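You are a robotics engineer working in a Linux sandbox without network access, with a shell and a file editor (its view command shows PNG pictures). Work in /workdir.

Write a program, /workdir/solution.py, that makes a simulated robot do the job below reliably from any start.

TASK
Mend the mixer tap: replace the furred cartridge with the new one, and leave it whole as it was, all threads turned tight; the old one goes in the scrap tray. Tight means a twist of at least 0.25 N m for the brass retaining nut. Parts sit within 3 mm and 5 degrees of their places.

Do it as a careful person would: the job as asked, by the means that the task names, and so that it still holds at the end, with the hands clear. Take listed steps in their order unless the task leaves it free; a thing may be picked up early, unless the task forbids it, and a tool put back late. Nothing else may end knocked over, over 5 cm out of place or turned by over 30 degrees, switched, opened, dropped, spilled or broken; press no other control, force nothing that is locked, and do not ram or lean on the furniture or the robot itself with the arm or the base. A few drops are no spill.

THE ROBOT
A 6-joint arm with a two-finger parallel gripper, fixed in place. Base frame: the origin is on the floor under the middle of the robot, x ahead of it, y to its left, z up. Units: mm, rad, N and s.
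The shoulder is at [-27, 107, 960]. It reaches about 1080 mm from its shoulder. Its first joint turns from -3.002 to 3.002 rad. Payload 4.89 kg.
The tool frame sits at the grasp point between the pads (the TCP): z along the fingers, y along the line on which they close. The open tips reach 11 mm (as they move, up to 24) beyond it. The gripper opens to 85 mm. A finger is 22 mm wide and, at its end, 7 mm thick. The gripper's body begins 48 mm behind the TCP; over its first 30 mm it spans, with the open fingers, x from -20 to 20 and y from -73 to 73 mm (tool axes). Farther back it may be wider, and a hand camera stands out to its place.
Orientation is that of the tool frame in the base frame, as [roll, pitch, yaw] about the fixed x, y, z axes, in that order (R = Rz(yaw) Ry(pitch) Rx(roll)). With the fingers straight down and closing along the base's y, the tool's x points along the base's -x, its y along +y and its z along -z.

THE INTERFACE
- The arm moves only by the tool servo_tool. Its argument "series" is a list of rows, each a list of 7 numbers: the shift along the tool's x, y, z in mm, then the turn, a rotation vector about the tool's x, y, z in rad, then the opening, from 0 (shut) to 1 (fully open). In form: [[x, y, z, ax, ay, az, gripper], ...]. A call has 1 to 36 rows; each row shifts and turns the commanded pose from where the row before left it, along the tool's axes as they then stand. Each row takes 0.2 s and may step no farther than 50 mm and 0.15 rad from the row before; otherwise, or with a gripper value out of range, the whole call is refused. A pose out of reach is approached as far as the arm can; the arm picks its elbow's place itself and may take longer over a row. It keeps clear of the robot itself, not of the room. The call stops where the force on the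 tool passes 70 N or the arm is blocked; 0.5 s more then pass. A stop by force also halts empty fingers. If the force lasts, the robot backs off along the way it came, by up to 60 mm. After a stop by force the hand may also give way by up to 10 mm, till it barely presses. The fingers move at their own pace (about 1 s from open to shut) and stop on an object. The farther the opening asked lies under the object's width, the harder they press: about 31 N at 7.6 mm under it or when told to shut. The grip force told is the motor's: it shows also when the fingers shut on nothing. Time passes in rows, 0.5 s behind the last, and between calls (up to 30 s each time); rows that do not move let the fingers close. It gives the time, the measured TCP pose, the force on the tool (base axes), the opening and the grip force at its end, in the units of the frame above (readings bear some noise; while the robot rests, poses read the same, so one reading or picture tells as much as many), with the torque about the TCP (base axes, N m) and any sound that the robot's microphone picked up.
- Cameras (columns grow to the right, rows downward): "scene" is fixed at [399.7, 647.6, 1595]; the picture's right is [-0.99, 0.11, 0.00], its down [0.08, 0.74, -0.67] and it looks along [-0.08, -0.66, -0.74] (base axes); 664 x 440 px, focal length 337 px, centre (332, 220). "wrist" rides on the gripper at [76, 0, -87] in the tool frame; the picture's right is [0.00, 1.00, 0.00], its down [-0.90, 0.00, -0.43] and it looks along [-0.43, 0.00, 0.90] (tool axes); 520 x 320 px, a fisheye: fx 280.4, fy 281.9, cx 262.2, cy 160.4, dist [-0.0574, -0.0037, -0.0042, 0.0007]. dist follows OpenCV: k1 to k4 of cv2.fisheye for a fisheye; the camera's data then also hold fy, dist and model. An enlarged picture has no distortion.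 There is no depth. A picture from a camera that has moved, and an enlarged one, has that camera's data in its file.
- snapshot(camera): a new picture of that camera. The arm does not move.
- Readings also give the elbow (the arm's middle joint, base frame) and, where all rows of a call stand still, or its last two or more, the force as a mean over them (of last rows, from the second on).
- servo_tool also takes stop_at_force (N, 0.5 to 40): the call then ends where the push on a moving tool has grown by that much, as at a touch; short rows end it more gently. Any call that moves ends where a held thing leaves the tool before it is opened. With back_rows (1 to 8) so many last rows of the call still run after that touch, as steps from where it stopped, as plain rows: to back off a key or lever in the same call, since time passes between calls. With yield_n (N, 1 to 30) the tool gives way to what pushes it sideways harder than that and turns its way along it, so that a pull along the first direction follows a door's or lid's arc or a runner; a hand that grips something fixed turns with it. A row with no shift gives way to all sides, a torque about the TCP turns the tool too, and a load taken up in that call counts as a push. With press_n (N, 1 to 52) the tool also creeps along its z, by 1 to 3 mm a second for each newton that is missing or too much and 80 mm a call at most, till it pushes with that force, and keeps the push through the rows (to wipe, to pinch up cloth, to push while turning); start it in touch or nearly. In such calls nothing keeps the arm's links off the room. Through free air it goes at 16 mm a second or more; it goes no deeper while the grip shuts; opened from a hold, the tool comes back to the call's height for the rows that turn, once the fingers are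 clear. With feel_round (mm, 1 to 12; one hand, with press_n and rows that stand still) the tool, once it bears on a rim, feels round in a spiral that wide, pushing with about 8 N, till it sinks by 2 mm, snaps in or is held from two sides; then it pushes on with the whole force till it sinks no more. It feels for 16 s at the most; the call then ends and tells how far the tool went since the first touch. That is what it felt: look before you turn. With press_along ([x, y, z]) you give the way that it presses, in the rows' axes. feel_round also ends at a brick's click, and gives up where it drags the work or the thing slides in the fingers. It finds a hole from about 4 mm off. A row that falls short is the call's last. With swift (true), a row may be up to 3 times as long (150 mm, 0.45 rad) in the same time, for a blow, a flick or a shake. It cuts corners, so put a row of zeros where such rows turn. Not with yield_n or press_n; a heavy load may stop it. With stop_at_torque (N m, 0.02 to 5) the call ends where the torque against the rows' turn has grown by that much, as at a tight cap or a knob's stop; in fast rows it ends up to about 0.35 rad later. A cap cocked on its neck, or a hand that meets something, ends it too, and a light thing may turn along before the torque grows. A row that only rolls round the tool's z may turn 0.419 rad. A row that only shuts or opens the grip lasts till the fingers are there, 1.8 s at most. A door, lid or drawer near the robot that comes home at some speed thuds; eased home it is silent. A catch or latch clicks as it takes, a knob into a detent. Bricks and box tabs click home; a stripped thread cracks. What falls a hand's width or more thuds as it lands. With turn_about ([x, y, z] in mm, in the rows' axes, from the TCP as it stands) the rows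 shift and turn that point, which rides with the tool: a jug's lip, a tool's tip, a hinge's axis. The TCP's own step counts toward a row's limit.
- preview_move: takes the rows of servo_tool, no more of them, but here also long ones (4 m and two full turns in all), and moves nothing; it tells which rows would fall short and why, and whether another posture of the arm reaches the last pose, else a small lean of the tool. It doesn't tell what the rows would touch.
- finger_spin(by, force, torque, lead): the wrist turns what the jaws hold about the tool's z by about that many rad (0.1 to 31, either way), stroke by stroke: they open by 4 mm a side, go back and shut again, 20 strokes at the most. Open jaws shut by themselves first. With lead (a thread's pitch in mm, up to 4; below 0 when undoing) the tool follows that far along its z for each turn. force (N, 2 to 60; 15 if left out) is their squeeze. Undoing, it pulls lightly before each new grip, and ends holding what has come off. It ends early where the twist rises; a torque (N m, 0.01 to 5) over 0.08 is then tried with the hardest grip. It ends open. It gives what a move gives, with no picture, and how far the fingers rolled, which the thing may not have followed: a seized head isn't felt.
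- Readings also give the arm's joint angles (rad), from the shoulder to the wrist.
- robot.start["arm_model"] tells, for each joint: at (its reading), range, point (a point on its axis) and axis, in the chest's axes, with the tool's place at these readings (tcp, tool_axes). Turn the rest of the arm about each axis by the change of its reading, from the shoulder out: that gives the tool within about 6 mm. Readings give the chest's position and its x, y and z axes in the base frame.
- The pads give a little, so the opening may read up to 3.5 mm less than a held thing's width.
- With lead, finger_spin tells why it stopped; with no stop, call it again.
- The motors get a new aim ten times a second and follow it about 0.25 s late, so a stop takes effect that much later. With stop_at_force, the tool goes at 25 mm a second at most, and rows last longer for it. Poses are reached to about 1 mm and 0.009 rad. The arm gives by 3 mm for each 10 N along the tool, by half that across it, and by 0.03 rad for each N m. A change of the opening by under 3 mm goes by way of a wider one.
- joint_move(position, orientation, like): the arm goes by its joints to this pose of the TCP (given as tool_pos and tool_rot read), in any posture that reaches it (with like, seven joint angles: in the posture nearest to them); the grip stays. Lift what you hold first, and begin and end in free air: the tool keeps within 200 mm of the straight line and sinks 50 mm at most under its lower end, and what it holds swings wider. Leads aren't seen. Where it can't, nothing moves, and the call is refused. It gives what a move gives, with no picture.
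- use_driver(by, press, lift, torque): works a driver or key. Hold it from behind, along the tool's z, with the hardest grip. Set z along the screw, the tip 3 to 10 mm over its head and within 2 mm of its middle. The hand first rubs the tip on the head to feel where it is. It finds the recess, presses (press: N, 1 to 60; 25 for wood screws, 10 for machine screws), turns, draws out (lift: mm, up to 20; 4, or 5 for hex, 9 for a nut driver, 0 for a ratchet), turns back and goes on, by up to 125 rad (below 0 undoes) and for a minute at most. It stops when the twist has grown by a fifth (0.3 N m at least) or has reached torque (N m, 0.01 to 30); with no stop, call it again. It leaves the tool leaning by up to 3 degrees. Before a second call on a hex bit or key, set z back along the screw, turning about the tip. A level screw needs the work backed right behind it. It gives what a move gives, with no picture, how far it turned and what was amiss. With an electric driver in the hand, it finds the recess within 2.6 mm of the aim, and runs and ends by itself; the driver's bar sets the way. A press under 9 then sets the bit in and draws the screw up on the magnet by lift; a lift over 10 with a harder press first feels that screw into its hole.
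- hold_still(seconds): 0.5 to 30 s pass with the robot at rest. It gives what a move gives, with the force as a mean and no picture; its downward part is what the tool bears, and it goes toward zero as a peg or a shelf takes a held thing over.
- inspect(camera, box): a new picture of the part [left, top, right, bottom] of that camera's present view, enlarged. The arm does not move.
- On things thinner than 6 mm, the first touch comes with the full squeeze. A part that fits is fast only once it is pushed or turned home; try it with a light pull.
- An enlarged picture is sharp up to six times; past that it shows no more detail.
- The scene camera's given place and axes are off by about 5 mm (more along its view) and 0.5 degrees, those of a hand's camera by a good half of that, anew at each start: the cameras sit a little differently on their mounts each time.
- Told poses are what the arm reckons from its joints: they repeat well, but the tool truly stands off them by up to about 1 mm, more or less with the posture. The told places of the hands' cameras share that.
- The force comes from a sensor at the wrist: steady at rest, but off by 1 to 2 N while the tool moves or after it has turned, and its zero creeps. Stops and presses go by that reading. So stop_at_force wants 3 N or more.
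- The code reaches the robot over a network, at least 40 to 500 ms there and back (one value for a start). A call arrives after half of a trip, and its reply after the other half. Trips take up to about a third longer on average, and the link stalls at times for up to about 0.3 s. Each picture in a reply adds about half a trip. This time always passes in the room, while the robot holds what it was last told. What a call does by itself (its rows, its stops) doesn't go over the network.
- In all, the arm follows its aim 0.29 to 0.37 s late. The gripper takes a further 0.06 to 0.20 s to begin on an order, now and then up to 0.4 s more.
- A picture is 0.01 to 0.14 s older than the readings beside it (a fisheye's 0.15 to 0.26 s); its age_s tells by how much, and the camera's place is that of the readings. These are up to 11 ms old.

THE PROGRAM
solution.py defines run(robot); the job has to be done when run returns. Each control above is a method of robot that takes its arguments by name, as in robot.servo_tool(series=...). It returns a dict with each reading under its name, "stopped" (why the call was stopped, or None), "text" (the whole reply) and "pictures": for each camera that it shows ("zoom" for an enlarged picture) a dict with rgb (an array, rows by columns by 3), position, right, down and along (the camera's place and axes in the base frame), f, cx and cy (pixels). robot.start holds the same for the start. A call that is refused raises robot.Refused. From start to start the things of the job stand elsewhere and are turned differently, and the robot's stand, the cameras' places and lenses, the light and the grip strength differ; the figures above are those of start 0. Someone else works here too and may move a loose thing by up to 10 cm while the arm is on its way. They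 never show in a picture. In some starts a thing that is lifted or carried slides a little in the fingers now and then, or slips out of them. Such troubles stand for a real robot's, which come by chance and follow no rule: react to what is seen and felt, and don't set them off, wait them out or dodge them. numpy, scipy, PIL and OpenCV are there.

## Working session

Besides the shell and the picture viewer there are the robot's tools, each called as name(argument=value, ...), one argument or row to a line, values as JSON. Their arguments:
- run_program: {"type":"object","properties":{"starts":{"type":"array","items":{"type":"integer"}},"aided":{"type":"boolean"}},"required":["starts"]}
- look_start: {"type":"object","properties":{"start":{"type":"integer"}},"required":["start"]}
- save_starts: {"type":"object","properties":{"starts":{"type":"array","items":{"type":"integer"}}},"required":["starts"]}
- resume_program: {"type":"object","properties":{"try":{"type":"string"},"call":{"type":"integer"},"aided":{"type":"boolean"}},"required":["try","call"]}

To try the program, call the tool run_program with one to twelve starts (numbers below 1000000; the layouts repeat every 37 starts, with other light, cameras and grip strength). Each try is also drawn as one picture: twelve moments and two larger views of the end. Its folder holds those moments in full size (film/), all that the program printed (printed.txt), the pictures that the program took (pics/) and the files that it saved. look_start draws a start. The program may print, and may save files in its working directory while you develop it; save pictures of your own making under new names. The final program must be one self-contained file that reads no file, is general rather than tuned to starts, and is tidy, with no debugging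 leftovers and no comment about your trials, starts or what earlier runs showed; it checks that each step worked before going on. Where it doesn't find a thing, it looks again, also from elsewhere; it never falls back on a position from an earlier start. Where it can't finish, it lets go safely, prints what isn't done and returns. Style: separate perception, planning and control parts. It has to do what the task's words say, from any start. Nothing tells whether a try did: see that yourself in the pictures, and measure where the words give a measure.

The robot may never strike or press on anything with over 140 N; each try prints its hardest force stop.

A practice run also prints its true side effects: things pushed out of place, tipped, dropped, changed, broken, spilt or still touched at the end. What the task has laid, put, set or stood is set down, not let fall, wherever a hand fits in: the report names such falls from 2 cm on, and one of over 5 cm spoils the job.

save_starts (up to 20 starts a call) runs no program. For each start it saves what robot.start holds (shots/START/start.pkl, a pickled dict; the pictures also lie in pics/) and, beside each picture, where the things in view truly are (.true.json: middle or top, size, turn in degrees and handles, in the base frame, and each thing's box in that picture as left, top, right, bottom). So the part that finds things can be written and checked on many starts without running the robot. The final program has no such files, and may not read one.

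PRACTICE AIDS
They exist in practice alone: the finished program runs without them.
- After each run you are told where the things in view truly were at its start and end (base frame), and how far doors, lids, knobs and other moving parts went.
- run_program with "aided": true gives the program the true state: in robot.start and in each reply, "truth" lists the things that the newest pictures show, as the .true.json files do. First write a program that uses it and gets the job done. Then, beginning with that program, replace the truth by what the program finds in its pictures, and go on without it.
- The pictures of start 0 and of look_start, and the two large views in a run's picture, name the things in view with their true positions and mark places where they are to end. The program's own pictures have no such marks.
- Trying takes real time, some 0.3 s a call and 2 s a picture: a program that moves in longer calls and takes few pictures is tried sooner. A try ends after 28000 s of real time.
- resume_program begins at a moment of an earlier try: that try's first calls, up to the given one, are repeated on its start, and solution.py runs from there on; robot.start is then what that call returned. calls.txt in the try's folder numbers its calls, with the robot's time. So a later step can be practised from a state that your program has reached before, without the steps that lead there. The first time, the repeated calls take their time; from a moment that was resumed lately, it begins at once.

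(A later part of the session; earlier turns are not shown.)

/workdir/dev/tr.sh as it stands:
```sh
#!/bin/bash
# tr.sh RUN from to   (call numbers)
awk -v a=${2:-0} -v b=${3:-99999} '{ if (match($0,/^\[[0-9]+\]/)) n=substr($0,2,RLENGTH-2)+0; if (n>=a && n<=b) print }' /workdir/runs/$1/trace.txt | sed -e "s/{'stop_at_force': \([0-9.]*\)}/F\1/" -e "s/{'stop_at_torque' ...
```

```bash
cd /workdir && W=170 dev/tr.sh 015_start4 207 258 | grep -v "travel\|wind_back/\(open\|roll\|grip\)"; echo; W=170 dev/tr.sh 015_start4 289 500 | grep -v "travel\|close_on\|set_down\|let_go\|examine\|grasp\|parking\|standing\|look_at\|pick"
```

```text
[207] close_on/grip n1 t=376.6 p=[926.7 -240.5 773.4] F=[-0.2 -0.1 0.0] Tz=-0.02 w=42.0 j6=1.415 
[208] install/pick n5 t=378.3 p=[926.7 -240.5 795.7] F=[0.0 0.1 -1.2] Tz=0.01 w=42.0 j6=1.415 
[211] install/close_up inspect
 TRUE brass retaining nut [818.0 -285.0 952.0] -121.0 0 [943.0 961.0]
 * fit_held retaining nut -> Fit([ 817.7 -285. 943.5] b[ 0. -1.1 194.7] h13.7 l0.4 q=0.87 seen=470) 0.5s
[212] push_on/feel n13 F5 t=387.5 p=[817.6 -284.8 917.0] F=[0.1 0.2 -0.5] Tz=0.01 w=42.0 j6=0.007 
[213] push_on/settle n2 t=388.6 p=[817.8 -284.8 916.7] F=[0.2 0.6 -0.5] Tz=0.01 w=42.0 j6=0.009 
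[214] push_on/settle n2 t=389.7 p=[817.8 -284.8 916.8] F=[0.1 0.3 -0.4] Tz=-0.01 w=42.0 j6=0.009 
[215] push_on/feel n10 F5 t=391.7 p=[817.6 -285.2 905.6] F=[-0.6 -0.5 -3.4] Tz=0.0 w=42.0 j6=0.009 STOP7
[216] push_on/press n16 {'press_n': 4} t=395.6 p=[817.3 -284.9 905.7] F=[-0.3 0.0 2.9] Tz=0.01 w=42.0 j6=0.007 
[217] let_go/open n1 t=396.9 p=[817.3 -285.0 903.5] F=[-0.1 -0.1 0.0] Tz=-0.01 w=58.4 j6=0.007 
[218] install/let_go n4 t=398.4 p=[817.3 -284.8 958.8] F=[-0.4 0.0 -0.8] Tz=0.02 w=58.4 j6=0.007 
[220] check_tap/close_up inspect
 TRUE brass retaining nut [817.0 -285.0 890.0] -121.0 0 [881.0 898.0]
 * fit_tap -> Fit([ 817.3 -284.1 749.1] b[ 0.9 -1.5 0.3] h0.1 l0.2 q=0.76 seen=1019) 0.2s
 * fit_on_tap retaining nut -> Fit([ 816.8 -284.3 881.7] b[ 1.2 -1. 132.9] h14.2 l0.5 q=0.89 seen=394) 0.5s
 * check_tap retaining nut -> [ 0.3 0.5 132.9] r[-0.1 -0.5 14.1] 0.7s
[222] close_on/feel n11 F5 t=407.6 p=[817.7 -284.7 907.4] F=[0.2 0.1 0.1] Tz=0.02 w=58.4 j6=-2.079 
[223] close_on/settle n2 t=408.7 p=[817.7 -284.7 906.2] F=[0.3 0.1 0.4] Tz=0.0 w=58.4 j6=-2.077 
[224] close_on/settle n2 t=409.8 p=[817.0 -283.8 906.1] F=[-0.1 0.0 -0.1] Tz=-0.01 w=58.4 j6=-2.087 
[225] close_on/grip n1 t=411.2 p=[817.1 -283.8 906.2] F=[0.8 -0.2 0.0] Tz=0.01 w=42.0 j6=-2.087 
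[226] screw_on/advance n3 t=412.5 p=[817.1 -283.8 906.1] F=[0.1 0.2 2.4] Tz=0.0 w=42.0 j6=-2.087 
[227] turn_nut/roll n15 T0.3 t=416.2 p=[818.3 -285.8 905.8] F=[3.8 -0.1 -0.2] Tz=-0.05 w=42.0 j6=0.01 
[228] turn_nut/roll n15 T0.3 t=419.9 p=[816.3 -285.6 905.4] F=[-2.4 -1.5 1.1] Tz=-0.08 w=42.0 j6=2.103 
[231] wind_back/settle n2 t=425.9 p=[817.8 -284.1 904.7] F=[1.1 -3.7 1.7] Tz=0.09 w=58.4 j6=-2.077 
[232] wind_back/settle n2 t=427.0 p=[816.7 -283.9 905.9] F=[0.7 -4.2 1.6] Tz=0.09 w=58.4 j6=-2.086 
[234] screw_on/advance n3 t=429.7 p=[817.3 -284.3 906.0] F=[3.3 -2.9 3.8] Tz=0.08 w=42.0 j6=-2.084 
[235] turn_nut/roll n15 T0.3 t=433.4 p=[817.8 -285.1 905.6] F=[1.9 1.9 0.2] Tz=-0.09 w=42.0 j6=0.009 
[236] turn_nut/roll n15 T0.3 t=437.1 p=[816.6 -285.1 904.9] F=[-2.4 1.1 0.9] Tz=-0.05 w=42.0 j6=2.101 
[239] wind_back/settle n2 t=442.7 p=[817.4 -284.0 904.4] F=[1.0 -4.5 1.9] Tz=0.1 w=58.4 j6=-2.079 
[241] screw_on/advance n3 t=445.3 p=[817.1 -284.0 904.5] F=[0.3 -4.2 5.3] Tz=0.09 w=42.0 j6=-2.079 
[242] turn_nut/roll n15 T0.3 t=448.9 p=[818.0 -285.2 904.0] F=[3.6 -0.9 0.0] Tz=-0.07 w=42.0 j6=0.017 
[243] turn_nut/roll n15 T0.3 t=452.6 p=[816.2 -285.0 903.5] F=[-5.8 0.3 0.2] Tz=-0.03 w=42.0 j6=2.11 
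[246] wind_back/settle n2 t=458.7 p=[817.3 -283.9 903.2] F=[1.3 -4.4 1.5] Tz=0.1 w=58.4 j6=-2.077 
[248] screw_on/advance n3 t=461.6 p=[817.3 -283.8 903.2] F=[1.3 -4.2 4.1] Tz=0.14 w=42.0 j6=-2.075 
[249] turn_nut/roll n15 T0.3 t=465.3 p=[817.6 -284.9 902.7] F=[1.3 1.2 0.5] Tz=-0.08 w=42.0 j6=0.012 
[250] turn_nut/roll n15 T0.3 t=469.0 p=[816.6 -284.8 902.3] F=[-3.8 2.3 -0.7] Tz=-0.04 w=42.0 j6=2.112 
[253] wind_back/settle n2 t=474.6 p=[817.3 -283.9 902.1] F=[1.0 -4.2 2.0] Tz=0.13 w=58.4 j6=-2.08 
[254] wind_back/settle n2 t=475.7 p=[817.3 -284.0 902.1] F=[0.8 -3.9 2.2] Tz=0.13 w=58.4 j6=-2.084 
[256] screw_on/advance n3 t=478.4 p=[817.1 -283.9 902.2] F=[-2.2 -2.1 3.9] Tz=0.09 w=42.0 j6=-2.075 
[257] turn_nut/roll n13 T0.3 t=481.7 p=[817.7 -284.6 901.7] F=[-1.4 4.0 1.7] Tz=-0.08 w=42.0 j6=-0.419 
[258] turn_nut/roll n35 T0.18 t=488.5 p=[817.3 -285.0 901.5] F=[-0.5 0.9 0.1] Tz=-0.21 w=42.0 j6=0.424 stopped in row 30: the torque grew by the amount asked; the command

[292] check_tap/close_up inspect
 TRUE chrome dome cover [817.0 -284.0 888.0] 157.0 0 [875.0 901.0]
 * fit_tap -> Fit([ 817.3 -283.4 748.9] b[ 1.5 -1.9 0.1] h-0.1 l0.2 q=0.77 seen=924) 0.2s
 * fit_on_tap dome -> Fit([ 816.6 -283.4 876.6] b[ 1.9 -1.5 127.8] h-4.1 l0.5 q=0.84 seen=418) 0.3s
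 * check_tap dome -> [ 0.4 0.4 127.8] r[-0.2 -0.4 -4. ] 0.5s
>>> Setback (fit the dome): the dome does not sit right.
[293] attempt/recover n6 t=540.7 p=[817.3 -283.4 983.3] F=[-0.6 0.2 -0.4] Tz=0.02 w=85.2 j6=0.267 
[297] check_tap/close_up inspect
 * fit_tap -> Fit([ 817.4 -283. 748.7] b[ 1.6 -2.3 -0.1] h-0.1 l0.2 q=0.74 seen=1002) 0.2s
 * fit_on_tap dome -> Fit([ 817.1 -283.2 875.6] b[ 1.7 -2. 126.8] h0.5 l0.5 q=0.84 seen=421) 0.3s
 * check_tap dome -> [ 0.1 0.3 126.8] r[-0.4 -0.3 0.5] 0.5s
[302] lift_off/take_off n5 t=552.9 p=[817.7 -283.4 905.9] F=[-0.3 -0.3 -1.1] Tz=-0.03 w=54.4 j6=0.257 pop 
[303] lift_off/take_off n11 t=555.7 p=[817.6 -283.1 967.8] F=[-0.1 0.1 -1.1] Tz=0.0 w=54.4 j6=0.257 
 TRUE chrome dome cover [658.0 -310.0 762.0] 156.0 0 [749.0 775.0]
 TRUE furred cartridge [690.0 -434.0 793.0] -135.0 0 [753.0 833.0]
[324] install/close_up inspect
 TRUE chrome dome cover [818.0 -282.0 957.0] 147.0 0 [944.0 970.0]
 * fit_held dome -> Fit([ 817.2 -281.7 944.9] b[ 2.8 -3.1 196.1] h-23.0 l0.3 q=0.83 seen=476) 0.3s
[325] push_on/feel n13 F5 t=591.6 p=[819.0 -283.8 918.5] F=[0.5 0.5 -0.2] Tz=0.0 w=53.6 j6=0.264 
[326] push_on/settle n2 t=592.6 p=[817.7 -283.6 919.5] F=[0.6 0.4 -0.5] Tz=-0.01 w=53.6 j6=0.257 
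[327] push_on/settle n2 t=593.7 p=[817.7 -283.6 919.4] F=[0.6 0.7 -0.3] Tz=0.0 w=53.6 j6=0.257 
[328] push_on/feel n13 F5 t=597.0 p=[817.2 -284.3 898.7] F=[-2.2 -2.2 -0.9] Tz=-0.02 w=53.6 j6=0.253 snap STOP13
[329] push_on/press n16 {'press_n': 14} t=600.9 p=[817.3 -284.2 898.7] F=[-2.9 -2.1 12.8] Tz=-0.02 w=53.6 j6=0.253 
[330] push_on/press n28 {'press_n': 14} t=607.2 p=[817.4 -284.1 898.7] F=[-3.4 -1.7 14.6] Tz=0.04 w=53.6 j6=0.255 
[331] push_on/press n16 {'press_n': 14 'feel_round': 2} t=612.1 p=[817.3 -284.0 898.7] F=[0.8 -0.2 0.8] Tz=-0.02 w=53.6 j6=0.26 stopped in row 16: it sank and bears again
>>> Setback (fit the dome): the dome does not go home.
[332] attempt/recover n6 t=614.0 p=[817.3 -284.0 898.7] F=[0.3 -0.2 0.1] Tz=0.02 w=53.6 j6=0.26 
[333] recover/rise n3 t=615.2 p=[817.7 -284.1 943.5] F=[-0.2 -0.1 -0.8] Tz=-0.01 w=53.6 j6=0.26 pop 
 TRUE new cartridge [818.0 -284.0 887.0] 43.0 0 [847.0 927.0]
 TRUE chrome dome cover [658.0 -311.0 762.0] 147.0 0 [749.0 775.0]
 TRUE mixer tap body [801.0 -267.0 812.0] -135.0 0 [749.0 875.0]
[354] install/close_up inspect
 TRUE chrome dome cover [817.0 -284.0 957.0] 140.0 0 [944.0 970.0]
 * fit_held dome -> Fit([ 816.8 -283.7 945.1] b[ 1.6 -1.4 196.3] h-31.6 l0.2 q=0.81 seen=477) 0.3s
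[355] push_on/feel n13 F5 t=652.3 p=[819.5 -282.9 919.7] F=[0.3 -0.4 0.3] Tz=0.02 w=54.0 j6=0.232 
[356] push_on/settle n2 t=653.4 p=[818.1 -284.2 919.0] F=[0.4 -0.2 -0.4] Tz=0.01 w=54.0 j6=0.232 
[357] push_on/settle n2 t=654.5 p=[818.9 -283.4 918.6] F=[0.5 -0.1 -0.4] Tz=0.0 w=54.0 j6=0.234 
[358] push_on/feel n13 F5 t=655.9 p=[819.0 -284.0 916.8] F=[-0.3 -0.2 -0.5] Tz=0.01 w=54.0 j6=0.234 STOP4
[359] push_on/press n16 {'press_n': 14} t=659.8 p=[818.1 -284.3 898.2] F=[-4.3 0.2 14.9] Tz=-0.07 w=54.0 j6=0.236 snap 
[360] push_on/press n28 {'press_n': 14} t=666.1 p=[818.8 -284.6 896.8] F=[-2.3 -1.7 14.4] Tz=0.09 w=53.6 j6=0.234 
[364] check_tap/close_up inspect
 TRUE brass retaining nut [818.0 -284.0 885.0] -149.0 0 [877.0 894.0]
 TRUE chrome dome cover [818.0 -284.0 888.0] 145.0 0 [875.0 901.0]
 TRUE tap lever [874.0 -158.0 770.0] -135.0 0 [749.0 790.0]
 TRUE tap repair work board [800.0 -268.0 744.0] -135.0 0 [740.0 749.0]
 * fit_tap -> Fit([ 818. -283.1 748.9] b[ 1.2 -2.7 0.1] h-0.1 l0.2 q=0.76 seen=912) 0.2s
 * fit_on_tap dome -> Fit([ 817.7 -283.3 875.9] b[ 1.3 -2.3 127.1] h2.0 l0.5 q=0.82 seen=420) 0.3s
 * check_tap dome -> [ 0.1 0.4 127.1] r[-0.4 -0.3 2.1] 0.5s
>>> Done: fit the dome.
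[376] install/close_up inspect
 TRUE heat limiter ring [817.0 -283.0 950.0] -165.0 0 [945.0 956.0]
 * fit_held limiter ring -> Fit([ 817.7 -283.1 944.8] b[ 1.4 -2.4 196. ] h-30.4 l0.8 q=0.63 seen=216) 0.5s
[377] push_on/feel n9 F5 t=693.3 p=[817.2 -282.5 935.2] F=[-0.3 -0.3 0.4] Tz=-0.01 w=32.0 j6=0.258 
[378] push_on/settle n2 t=694.4 p=[817.3 -282.4 936.2] F=[-0.2 -0.4 -0.4] Tz=-0.01 w=32.0 j6=0.251 
[379] push_on/settle n2 t=695.4 p=[817.2 -282.4 936.2] F=[-0.1 0.3 -0.1] Tz=-0.02 w=32.0 j6=0.25 
[380] push_on/feel n8 F5 t=697.9 p=[817.5 -282.7 925.1] F=[0.2 -0.1 1.0] Tz=0.02 w=32.0 j6=0.258 STOP8
[381] push_on/press n16 {'press_n': 6} t=701.8 p=[817.6 -282.7 925.0] F=[-0.8 0.6 5.7] Tz=0.02 w=32.0 j6=0.258 
[385] check_tap/close_up inspect
 TRUE heat limiter ring [818.0 -284.0 906.0] -165.0 0 [901.0 912.0]
 * fit_tap -> Fit([ 818. -283.1 749.1] b[ 1.2 -2.7 0.3] h-0.1 l0.2 q=0.76 seen=1138) 0.3s
 * fit_on_tap limiter ring -> Fit([ 817.9 -282.8 901.7] b[ 1.4 -2.8 152.9] h-0.2 l0.4 q=0.64 seen=189) 0.3s
 * check_tap limiter ring -> [ 0.2 -0.1 152.9] r[-0.1 -0.4 -0.1] 0.7s
>>> Done: fit the limiter ring.
[397] install/close_up inspect
 TRUE tap lever [801.0 -265.0 965.0] -138.0 0 [944.0 986.0]
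 * fit_held lever -> Fit([ 817.8 -284.1 944.3] b[ 0.7 -1.8 195.5] h-2.6 l0.3 q=0.84 seen=373) 0.6s
[398] push_on/feel n7 F5 t=727.1 p=[818.0 -282.7 942.6] F=[0.3 -0.4 -0.9] Tz=0.01 w=48.8 j6=0.305 
[399] push_on/feel n10 F5 t=729.9 p=[817.2 -283.5 926.0] F=[-1.4 -0.9 -1.4] Tz=-0.01 w=48.8 j6=0.304 snap STOP10
[400] push_on/press n16 {'press_n': 20} t=733.7 p=[817.7 -283.6 921.6] F=[-3.7 -1.7 18.5] Tz=-0.01 w=48.8 j6=0.305 
[404] check_tap/close_up inspect
 TRUE tap lever [801.0 -265.0 923.0] -138.0 0 [902.0 944.0]
 * fit_tap -> Fit([ 818. -283. 748.7] b[ 1.3 -2.7 -0.1] h0.1 l0.2 q=0.81 seen=570) 0.4s
 * fit_on_tap lever -> Fit([ 817.7 -283.5 902. ] b[ 1.1 -2.2 153.2] h-2.6 l0.3 q=0.84 seen=517) 1.1s
 * check_tap lever -> [ -0.2 0.6 153.2] r[-0.2 0.2 -2.7] 1.6s
>>> Done: fit the lever.
>>> Done: see that the furred cartridge is still in the tray.
[407] run/rise n4 t=743.9 p=[688.5 -434.5 1008.7] F=[0.0 0.1 -0.8] Tz=-0.01 w=85.2 j6=0.0 
```

```bash
cd /workdir && for r in 015_start4 015_start19; do grep "TRUE new\|TRUE brass\|check_tap [a-z ]*->\|fit_held" runs/$r/trace.txt | sed -e 's/, / /g' -e 's/  */ /g' | cut -c1-130; echo; done; grep -h "SEAT nut" runs/013_start*/printed.txt runs/012_start*/printed.txt | cut -c1-170; grep -h "turn_nut" runs/015_start19/trace.txt | tail -2 | cut -c1-200
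```

```text
 TRUE new cartridge [562.0 -284.0 758.0] 50.0 90 [738.0 778.0]
 TRUE new cartridge [602.0 -382.0 789.0] -35.0 0 [749.0 829.0]
 * check_tap lever -> [ -0.1 0.8 153.5] r[-0.4 0.4 0. ] 1.0s
 TRUE brass retaining nut [817.0 -286.0 885.0] -135.0 0 [877.0 894.0]
 * check_tap limiter ring -> [ -0.1 0.4 152.6] r[ 0.1 -0.3 0.1] 0.9s
 * check_tap dome -> [ 0.1 0.2 126.6] r[-0.1 -0.4 1.9] 0.5s
 * check_tap retaining nut -> [ -0.1 0.7 128.1] r[-0.4 -0.4 0. ] 0.7s
 TRUE brass retaining nut [926.0 -240.0 758.0] 165.0 0 [749.0 766.0]
 * check_tap furred cartridge -> [-0.4 -0.1 98.9] r[-0. 0.3 -0.1] 0.9s
 TRUE new cartridge [818.0 -286.0 930.0] 45.0 0 [890.0 970.0]
 * fit_held new cartridge -> Fit([ 817.6 -285.7 890.3] b[ -0.3 -0.6 141.5] h-177.7 l0.2 q=0.74 seen=426) 0.8s
 TRUE new cartridge [818.0 -285.0 887.0] 43.0 0 [847.0 927.0]
 * check_tap new cartridge -> [ 0.1 0. 99.3] r[-0.2 0. -2.4] 1.0s
 TRUE brass retaining nut [818.0 -285.0 952.0] -121.0 0 [943.0 961.0]
 * fit_held retaining nut -> Fit([ 817.7 -285. 943.5] b[ 0. -1.1 194.7] h13.7 l0.4 q=0.87 seen=470) 0.5s
 TRUE brass retaining nut [817.0 -285.0 890.0] -121.0 0 [881.0 898.0]
 * check_tap retaining nut -> [ 0.3 0.5 132.9] r[-0.1 -0.5 14.1] 0.7s
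 TRUE new cartridge [817.0 -284.0 887.0] 43.0 0 [847.0 927.0]
 TRUE brass retaining nut [817.0 -284.0 885.0] -149.0 0 [877.0 894.0]
 * check_tap retaining nut -> [ -0.3 0.4 127.8] r[ -0.1 -0.5 -14.2] 0.8s
 * fit_held dome -> Fit([ 817.4 -282.9 944.2] b[ 1.8 -2.4 195.4] h-74.9 l0.1 q=0.83 seen=478) 0.3s
 * check_tap dome -> [ 0.4 0.4 127.8] r[-0.2 -0.4 -4. ] 0.5s
 * check_tap dome -> [ 0.1 0.3 126.8] r[-0.4 -0.3 0.5] 0.5s
 * fit_held dome -> Fit([ 817.2 -281.7 944.9] b[ 2.8 -3.1 196.1] h-23.0 l0.3 q=0.83 seen=476) 0.3s
 TRUE new cartridge [818.0 -284.0 887.0] 43.0 0 [847.0 927.0]
 * fit_held dome -> Fit([ 816.8 -283.7 945.1] b[ 1.6 -1.4 196.3] h-31.6 l0.2 q=0.81 seen=477) 0.3s
 TRUE brass retaining nut [818.0 -284.0 885.0] -149.0 0 [877.0 894.0]
 * check_tap dome -> [ 0.1 0.4 127.1] r[-0.4 -0.3 2.1] 0.5s
 * fit_held limiter ring -> Fit([ 817.7 -283.1 944.8] b[ 1.4 -2.4 196. ] h-30.4 l0.8 q=0.63 seen=216) 0.5s
 * check_tap limiter ring -> [ 0.2 -0.1 152.9] r[-0.1 -0.4 -0.1] 0.7s
 * fit_held lever -> Fit([ 817.8 -284.1 944.3] b[ 0.7 -1.8 195.5] h-2.6 l0.3 q=0.84 seen=373) 0.6s
 * check_tap lever -> [ -0.2 0.6 153.2] r[-0.2 0.2 -2.7] 1.6s

 TRUE new cartridge [625.0 -343.0 780.0] -14.0 0 [740.0 820.0]
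 * check_tap lever -> [ 1. 0. 152.7] r[-0. 0.2 0. ] 0.9s
 TRUE brass retaining nut [852.0 -321.0 885.0] -135.0 0 [877.0 894.0]
 * check_tap limiter ring -> [ 1.9 0.1 154. ] r[ 0.9 -1.9 14.7] 0.7s
 * check_tap dome -> [ 0.2 0.1 125.4] r[ 0. -0.1 -2.3] 0.7s
 * check_tap retaining nut -> [ -0.3 -0. 125.9] r[-0.3 -0.2 0.2] 0.6s
 TRUE brass retaining nut [948.0 -107.0 758.0] -135.0 0 [749.0 766.0]
 * check_tap furred cartridge -> [-0.2 -0. 96.9] r[0.1 0.3 0.4] 0.9s
 TRUE new cartridge [851.0 -323.0 931.0] 43.0 0 [891.0 972.0]
 * fit_held new cartridge -> Fit([ 850.8 -323.4 889.2] b[ -0.5 1.8 140.8] h-2.5 l0.4 q=0.78 seen=416) 0.8s
 TRUE new cartridge [852.0 -322.0 887.0] 45.0 0 [847.0 927.0]
 * check_tap new cartridge -> [ 0. 0.2 97.4] r[-0. 0.3 0.5] 0.9s
 TRUE brass retaining nut [852.0 -323.0 953.0] -121.0 0 [944.0 962.0]
 * fit_held retaining nut -> Fit([ 852. -324.1 941.5] b[ -1.8 1.5 193.1] h13.6 l0.6 q=0.87 seen=470) 0.5s
 TRUE new cartridge [852.0 -323.0 887.0] 44.0 0 [847.0 927.0]
 TRUE brass retaining nut [852.0 -322.0 890.0] -121.0 0 [881.0 898.0]
 * check_tap retaining nut -> [ -0.1 0. 131. ] r[-0.2 -0.4 14. ] 0.8s
 TRUE brass retaining nut [852.0 -323.0 885.0] -133.0 0 [877.0 894.0]
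 * check_tap retaining nut -> [ -0.2 0.1 126. ] r[-0.3 -0.2 2.3] 0.8s
 * fit_held dome -> Fit([ 851.5 -324.7 942.2] b[ -1.9 2.2 193.8] h16.5 l0.3 q=0.83 seen=475) 0.4s
 * check_tap dome -> [ 0.2 0.1 125.4] r[ 0. -0.2 -0.8] 0.6s
 * fit_held limiter ring -> Fit([ 852.1 -325.4 940.8] b[ -2.9 2.4 192.4] h-0.7 l1.0 q=0.64 seen=217) 0.2s
 * check_tap limiter ring -> [ 1.1 0.4 151.7] r[-0.2 -0.6 0.2] 0.5s
 * fit_held lever -> Fit([ 851.9 -325.2 942.3] b[ -2.5 2.3 193.9] h-1.0 l0.1 q=0.87 seen=367) 0.4s
 * check_tap lever -> [ 1.1 -0. 153.2] r[0. 0.1 0.1] 0.8s

SEAT nut {'name': 'brass retaining nut', 'centre': [852.0, -321.0, 886.0], 'size': [42.0, 48.0, 17.0], 'yaw': -134.0, 'tilt': 0, 'foot_top_z': [877.0, 894.0]}
SEAT nut {'name': 'brass retaining nut', 'centre': [830.0, 175.0, 885.0], 'size': [42.0, 48.0, 17.0], 'yaw': 27.0, 'tilt': 0, 'foot_top_z': [877.0, 894.0]}
SEAT nut {'name': 'brass retaining nut', 'centre': [746.0, -357.0, 885.0], 'size': [42.0, 48.0, 17.0], 'yaw': -16.0, 'tilt': 0, 'foot_top_z': [877.0, 894.0]}
SEAT nut {'name': 'brass retaining nut', 'centre': [830.0, 375.0, 885.0], 'size': [42.0, 48.0, 17.0], 'yaw': 30.0, 'tilt': 0, 'foot_top_z': [877.0, 894.0]}
SEAT nut {'name': 'brass retaining nut', 'centre': [746.0, -285.0, 885.0], 'size': [42.0, 48.0, 17.0], 'yaw': -16.0, 'tilt': 0, 'foot_top_z': [877.0, 894.0]}
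SEAT nut {'name': 'brass retaining nut', 'centre': [830.0, 375.0, 885.0], 'size': [42.0, 48.0, 17.0], 'yaw': -38.0, 'tilt': 0, 'foot_top_z': [877.0, 894.0]}
SEAT nut {'name': 'brass retaining nut', 'centre': [817.0, -358.0, 889.0], 'size': [42.0, 48.0, 17.0], 'yaw': 171.0, 'tilt': 0, 'foot_top_z': [881.0, 898.0]}
[235] turn_nut/roll n13 {'stop_at_torque': 0.3} t=493.9 p=[851.5, -322.9, 899.7] F=[0.4, 1.1, 5.4] Tz=0.0 w=42.0 j6=-0.438   
[236] turn_nut/roll n35 {'stop_at_torque': 0.18} t=498.9 p=[851.5, -322.9, 899.6] F=[1.8, 2.5, 1.0] Tz=-0.01 w=42.0 j6=0.138  stopped in row 20: the torque grew by the amount asked; the commanded pose
```

```bash
cd /workdir/dev; wc -l src/*.py; cat mk.sh; cat src/00_head.py src/10_geometry.py src/25_parts.py
```

```text
   27 src/00_head.py
   85 src/10_geometry.py
  102 src/20_shapes.py
  117 src/25_parts.py
  207 src/30_view.py
  183 src/35_scene.py
   93 src/38_parts_seen.py
  361 src/40_planning.py
  494 src/50_control.py
  172 src/60_job.py
 1841 total
#!/bin/bash
# mk.sh clean | mk.sh [extra files]
cd /workdir/dev
if [ "$1" = clean ]; then cat src/*.py > ../solution.py; else cat src/*.py wrap.py "$@" > ../solution.py; fi
python -c "import sys; sys.path.insert(0,'/workdir'); sys.dont_write_bytecode=True; import solution" && wc -l ../solution.py
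"""Replace the cartridge of a mixer tap.

The lever, limiter ring, dome, retaining nut and furred cartridge come off in turn; the old cartridge
goes into the scrap tray, and the tap is built up again round the new one.

The file has five parts: geometry, shapes, perception, planning and control, with the job at the end.
Units are mm, rad, N and N m. A pose is a 4 x 4 matrix. A part's frame has its origin in the middle of
its foot, z along its axis and x toward the spout when it is fitted; the tap's frame lies on the board.
"""
import functools
import itertools
from dataclasses import dataclass

import cv2
import numpy as np
from scipy.optimize import least_squares
from scipy.spatial.transform import Rotation


class Setback(Exception):
    """Something went wrong, and the step can be tried again."""


class Trouble(Exception):
    """The job cannot be finished."""


# ======================================================================================================
# Geometry
# ======================================================================================================

UP = np.array([0.0, 0.0, 1.0])
DEG = np.pi / 180


def shift(x=0.0, y=0.0, z=0.0):
    pose = np.eye(4)
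    pose[:3, 3] = x, y, z
    return pose


def turn(x=0.0, y=0.0, z=0.0):
    """The pose that turns by the rotation vector (x, y, z)."""
    pose = np.eye(4)
    pose[:3, :3] = cv2.Rodrigues(np.array([x, y, z], float))[0]
    return pose


FINGERS_DOWN = turn(x=np.pi)


def inverse(pose):
    back = np.eye(4)
    back[:3, :3] = pose[:3, :3].T
    back[:3, 3] = -pose[:3, :3].T @ pose[:3, 3]
    return back


def apply(pose, points):
    return np.asarray(points, float) @ pose[:3, :3].T + pose[:3, 3]


def place(pose):
    return pose[:3, 3].copy()


def moved_to(pose, point):
    pose = pose.copy()
    pose[:3, 3] = point
    return pose


def at_height(pose, z):
    return moved_to(pose, (pose[0, 3], pose[1, 3], z))


def rotation_vector(pose):
    return Rotation.from_matrix(pose[:3, :3]).as_rotvec()


def heading(pose):
    return np.arctan2(pose[1, 0], pose[0, 0])


def lean(pose):
    """The angle between a frame's z axis and straight up."""
    return np.arccos(np.clip(pose[2, 2], -1, 1))


def wrap(angle, period=2 * np.pi):
    return (angle + period / 2) % period - period / 2


def length(vectors):
    return np.linalg.norm(vectors, axis=-1)


def unit(vectors):
    return vectors / (length(vectors)[..., None] + 1e-12)


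def leaning(direction):
    """The shortest turn that takes straight up to the given direction."""
    axis = np.cross(UP, direction)
    return turn(*unit(axis) * np.arctan2(length(axis), direction[2]))


def levelled(pose):
    """The same pose with its z axis set straight up by the shortest turn."""
    return moved_to(inverse(leaning(pose[:3, 2])) @ pose, place(pose))


def box(xs, ys, zs, pose=np.eye(4), rounding=0.0):
    """A solid: its pose, its half sizes, and a radius by which it is widened all round its z axis."""
    bounds = np.array([xs, ys, zs], float)
    return pose @ shift(*bounds.mean(1)), np.ptp(bounds, axis=1) / 2, rounding


def drum(radius, zs):
    return box((0, 0), (0, 0), zs, rounding=radius)


@dataclass(frozen=True, eq=False)
class Part:
    name: str
    mesh: Mesh
    solids: list
    tint: str        # its telling colour, if it has one
    period: float    # the turn about its axis after which it looks the same
    width: float     # across the sides that the fingers hold
    band: tuple      # from where to where those sides run, over its foot
    tips: float      # the fingertips' height over its foot in the usual grip
    seat: float      # its foot's height over the board when it is fitted
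    entry: float     # how far over the seat the close fit begins
    press: float     # the push that sends it home
    rights: float    # it rocks back onto its foot from this lean
    falls: tuple     # how it can lie other than on its foot


ON_SIDE, ON_HEAD = turn(x=np.pi / 2), turn(x=np.pi)
HANDLE = shift(z=26.5) @ turn(y=-9 * DEG)
SPOUT = shift(z=65) @ turn(y=-10 * DEG)

LEVER = Part(
    'lever',
    Mesh([loop(0, 26), loop(4.7, 26, 4, np.pi / 4), loop(4.7, 11, 4, np.pi / 4)]
         + lathe((21, 11), (21, 0), (24.5, 0), (24.5, 27), (23.9, 29), (22.7, 31), (21, 33), (0, 33)),
         bar(22, 75.4, 9.8, 2.8, 2, HANDLE)),
    [drum(24.5, (0, 33)), box((22, 78), (-10, 10), (-4, 3), HANDLE)],
    tint='', period=2 * np.pi, width=49, band=(0, 26), tips=2.5, seat=153, entry=14, press=20, rights=30 * DEG,
    falls=(turn(y=11 * DEG) @ ON_SIDE, turn(y=11 * DEG) @ inverse(ON_SIDE), turn(y=-5 * DEG) @ ON_HEAD))
RING = Part(
    'limiter ring',
    Mesh(lathe((9.15, 11), (9.15, 0), (15.8, 0), (15.8, 11), (9.15, 11), (9.15, 10.9))),
    [drum(16, (0, 11))],
    tint='red', period=15 * DEG, width=32, band=(0, 11), tips=2.2, seat=152, entry=8, press=6, rights=45 * DEG,
    falls=(ON_SIDE,))
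DOME = Part(
    'dome',
    Mesh(lathe((18.4, 26), (18.5, 25.7), (23, 21), (25, 15), (25, 0), (27, 0), (27, 17.3), (26.2, 20.5),
               (24.6, 23.7), (18.4, 26), (18.4, 25.9))),
    [drum(27, (0, 23)), drum(22, (23, 26))],
    tint='', period=7.5 * DEG, width=54, band=(0, 17), tips=3.5, seat=126, entry=19, press=14, rights=35 * DEG,
    falls=(ON_SIDE, turn(x=110 * DEG), ON_HEAD))
NUT = Part(
    'retaining nut',
    Mesh(lathe((12.5, 17.4), (12.5, 12.4), (18.3, 12.4), (18.3, 0))
         + [loop(21.05, 0, 6), loop(21.05, 16.6, 6), loop(20.25, 17.4, 6)] + lathe((12.5, 17.4), (12.5, 17.3))),
    [drum(23, (0, 17.4))],
    tint='brass', period=60 * DEG, width=42, band=(0, 17), tips=2.6, seat=127.6, entry=13, press=4, rights=40 * DEG,
    falls=(ON_SIDE, ON_HEAD))
CARTRIDGE = dict(
    mesh=Mesh(lathe((0, 0), (17.5, 0), (17.5, 42), (12, 42), (12, 54), (9, 54), (9, 62), (0, 62)),
              block((-4.5, 4.5), (-4.5, 4.5), (62, 80)),
              *[block((-2, 2), mark, (42, 42.1))[1:] for mark in ((12.5, 17), (-17, -12.5))]),
    solids=[drum(17.5, (0, 42)), drum(12, (42, 62)), drum(6.5, (62, 80))],
    period=np.pi, width=35, band=(0, 42), tips=31, seat=98, entry=28, press=10, rights=0.0,
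    falls=(ON_SIDE, ON_SIDE @ turn(z=np.pi / 4)))
OLD = Part('furred cartridge', tint='', **CARTRIDGE)
NEW = Part('new cartridge', tint='blue', **CARTRIDGE)

LEVER_DOTS = {'red': (6, -4, 33.5), 'blue': (6, 4, 33.5)}
RING_TEETH = 24
THREAD_PITCH = 1.5
THREAD_TURNS = 3

PLATE = (-55, 85), (-60, 60), (0, 14)
BODY_MESH = Mesh(lathe((0, 14), (31, 14), (31, 21), (27, 21), (27, 126), (21.45, 126), (21.45, 126.1), (19, 126.1),
                       (17.9, 125), (17.9, 98), (0, 98)),
                 block(*PLATE), bar(26, 102.5, 14.9, 6.7, 2.3, SPOUT))
BODY_SOLIDS = [box(*PLATE), drum(31, (14, 21)), drum(27, (21, 126)), box((20, 108), (-16, 16), (-16, 8), SPOUT)]
TAP_TOP = Mesh(lathe((27, 30), (27, 126), (27, 188)), block((22, 78), (-11, 11), (178, 196)))

BOARD = (-75, 125), (-260, 260), (-9, 0)

TRAY_FLOOR = 4
TRAY_BOTTOM = (-55, 55), (-45, 45), (0, TRAY_FLOOR)
TRAY_MESH = Mesh([rounded_outline(*row) for row in (
    (0, 0, 0, 0), (54, 44, 11, 0), (55, 45, 11, 29.5), (52.5, 42.5, 8.5, 29.5), (50, 40, 8.5, TRAY_FLOOR),
    (0, 0, 0, TRAY_FLOOR))])
TRAY_SOLIDS = ([box(*TRAY_BOTTOM)]
               + [box((51 * side, 56 * side), (-46, 46), (0, 30)) for side in (1, -1)]
               + [box((-56, 56), (41 * side, 46 * side), (0, 30)) for side in (1, -1)])

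LEAFLET = (-60, 0), (-215, 215), (0, 285), turn(y=-19 * DEG)
LEAFLET_MESH = Mesh(block(*LEAFLET))

FULL_OPENING = 85.0


def fingertips(opening):
    """How far the fingertips reach beyond the TCP."""
    return float(np.interp(opening, (0, 30, 45, 60, 72, 85), (24, 23, 21.5, 19, 15.5, 11)))


def hand_boxes(opening):
    """The fingers, their links and the palm, as ranges along the tool's axes."""
    tip, inner = fingertips(opening), opening / 2
    finger = (((-11, 11), (inner, inner + 7), (tip - 6, tip)),
              ((-11, 11), (inner, inner + 14), (tip - 38, tip - 6)),
              ((-15, 15), (inner, inner + 30), (tip - 56, tip - 38)),
              ((-20, 20), (0.75 * inner, 62 + 0.14 * opening), (-90, tip - 56)))
    return ([(xs, sorted(side * y for y in ys), zs) for side in (1, -1) for xs, ys, zs in finger]
            + [((-20, 20), (-30, 30), (-90, -48))])


HAND_FITTINGS = [((62, 99), (-15, 15), (-119, -83)), ((-56, 62), (-20, 20), (-121, -85))]
```

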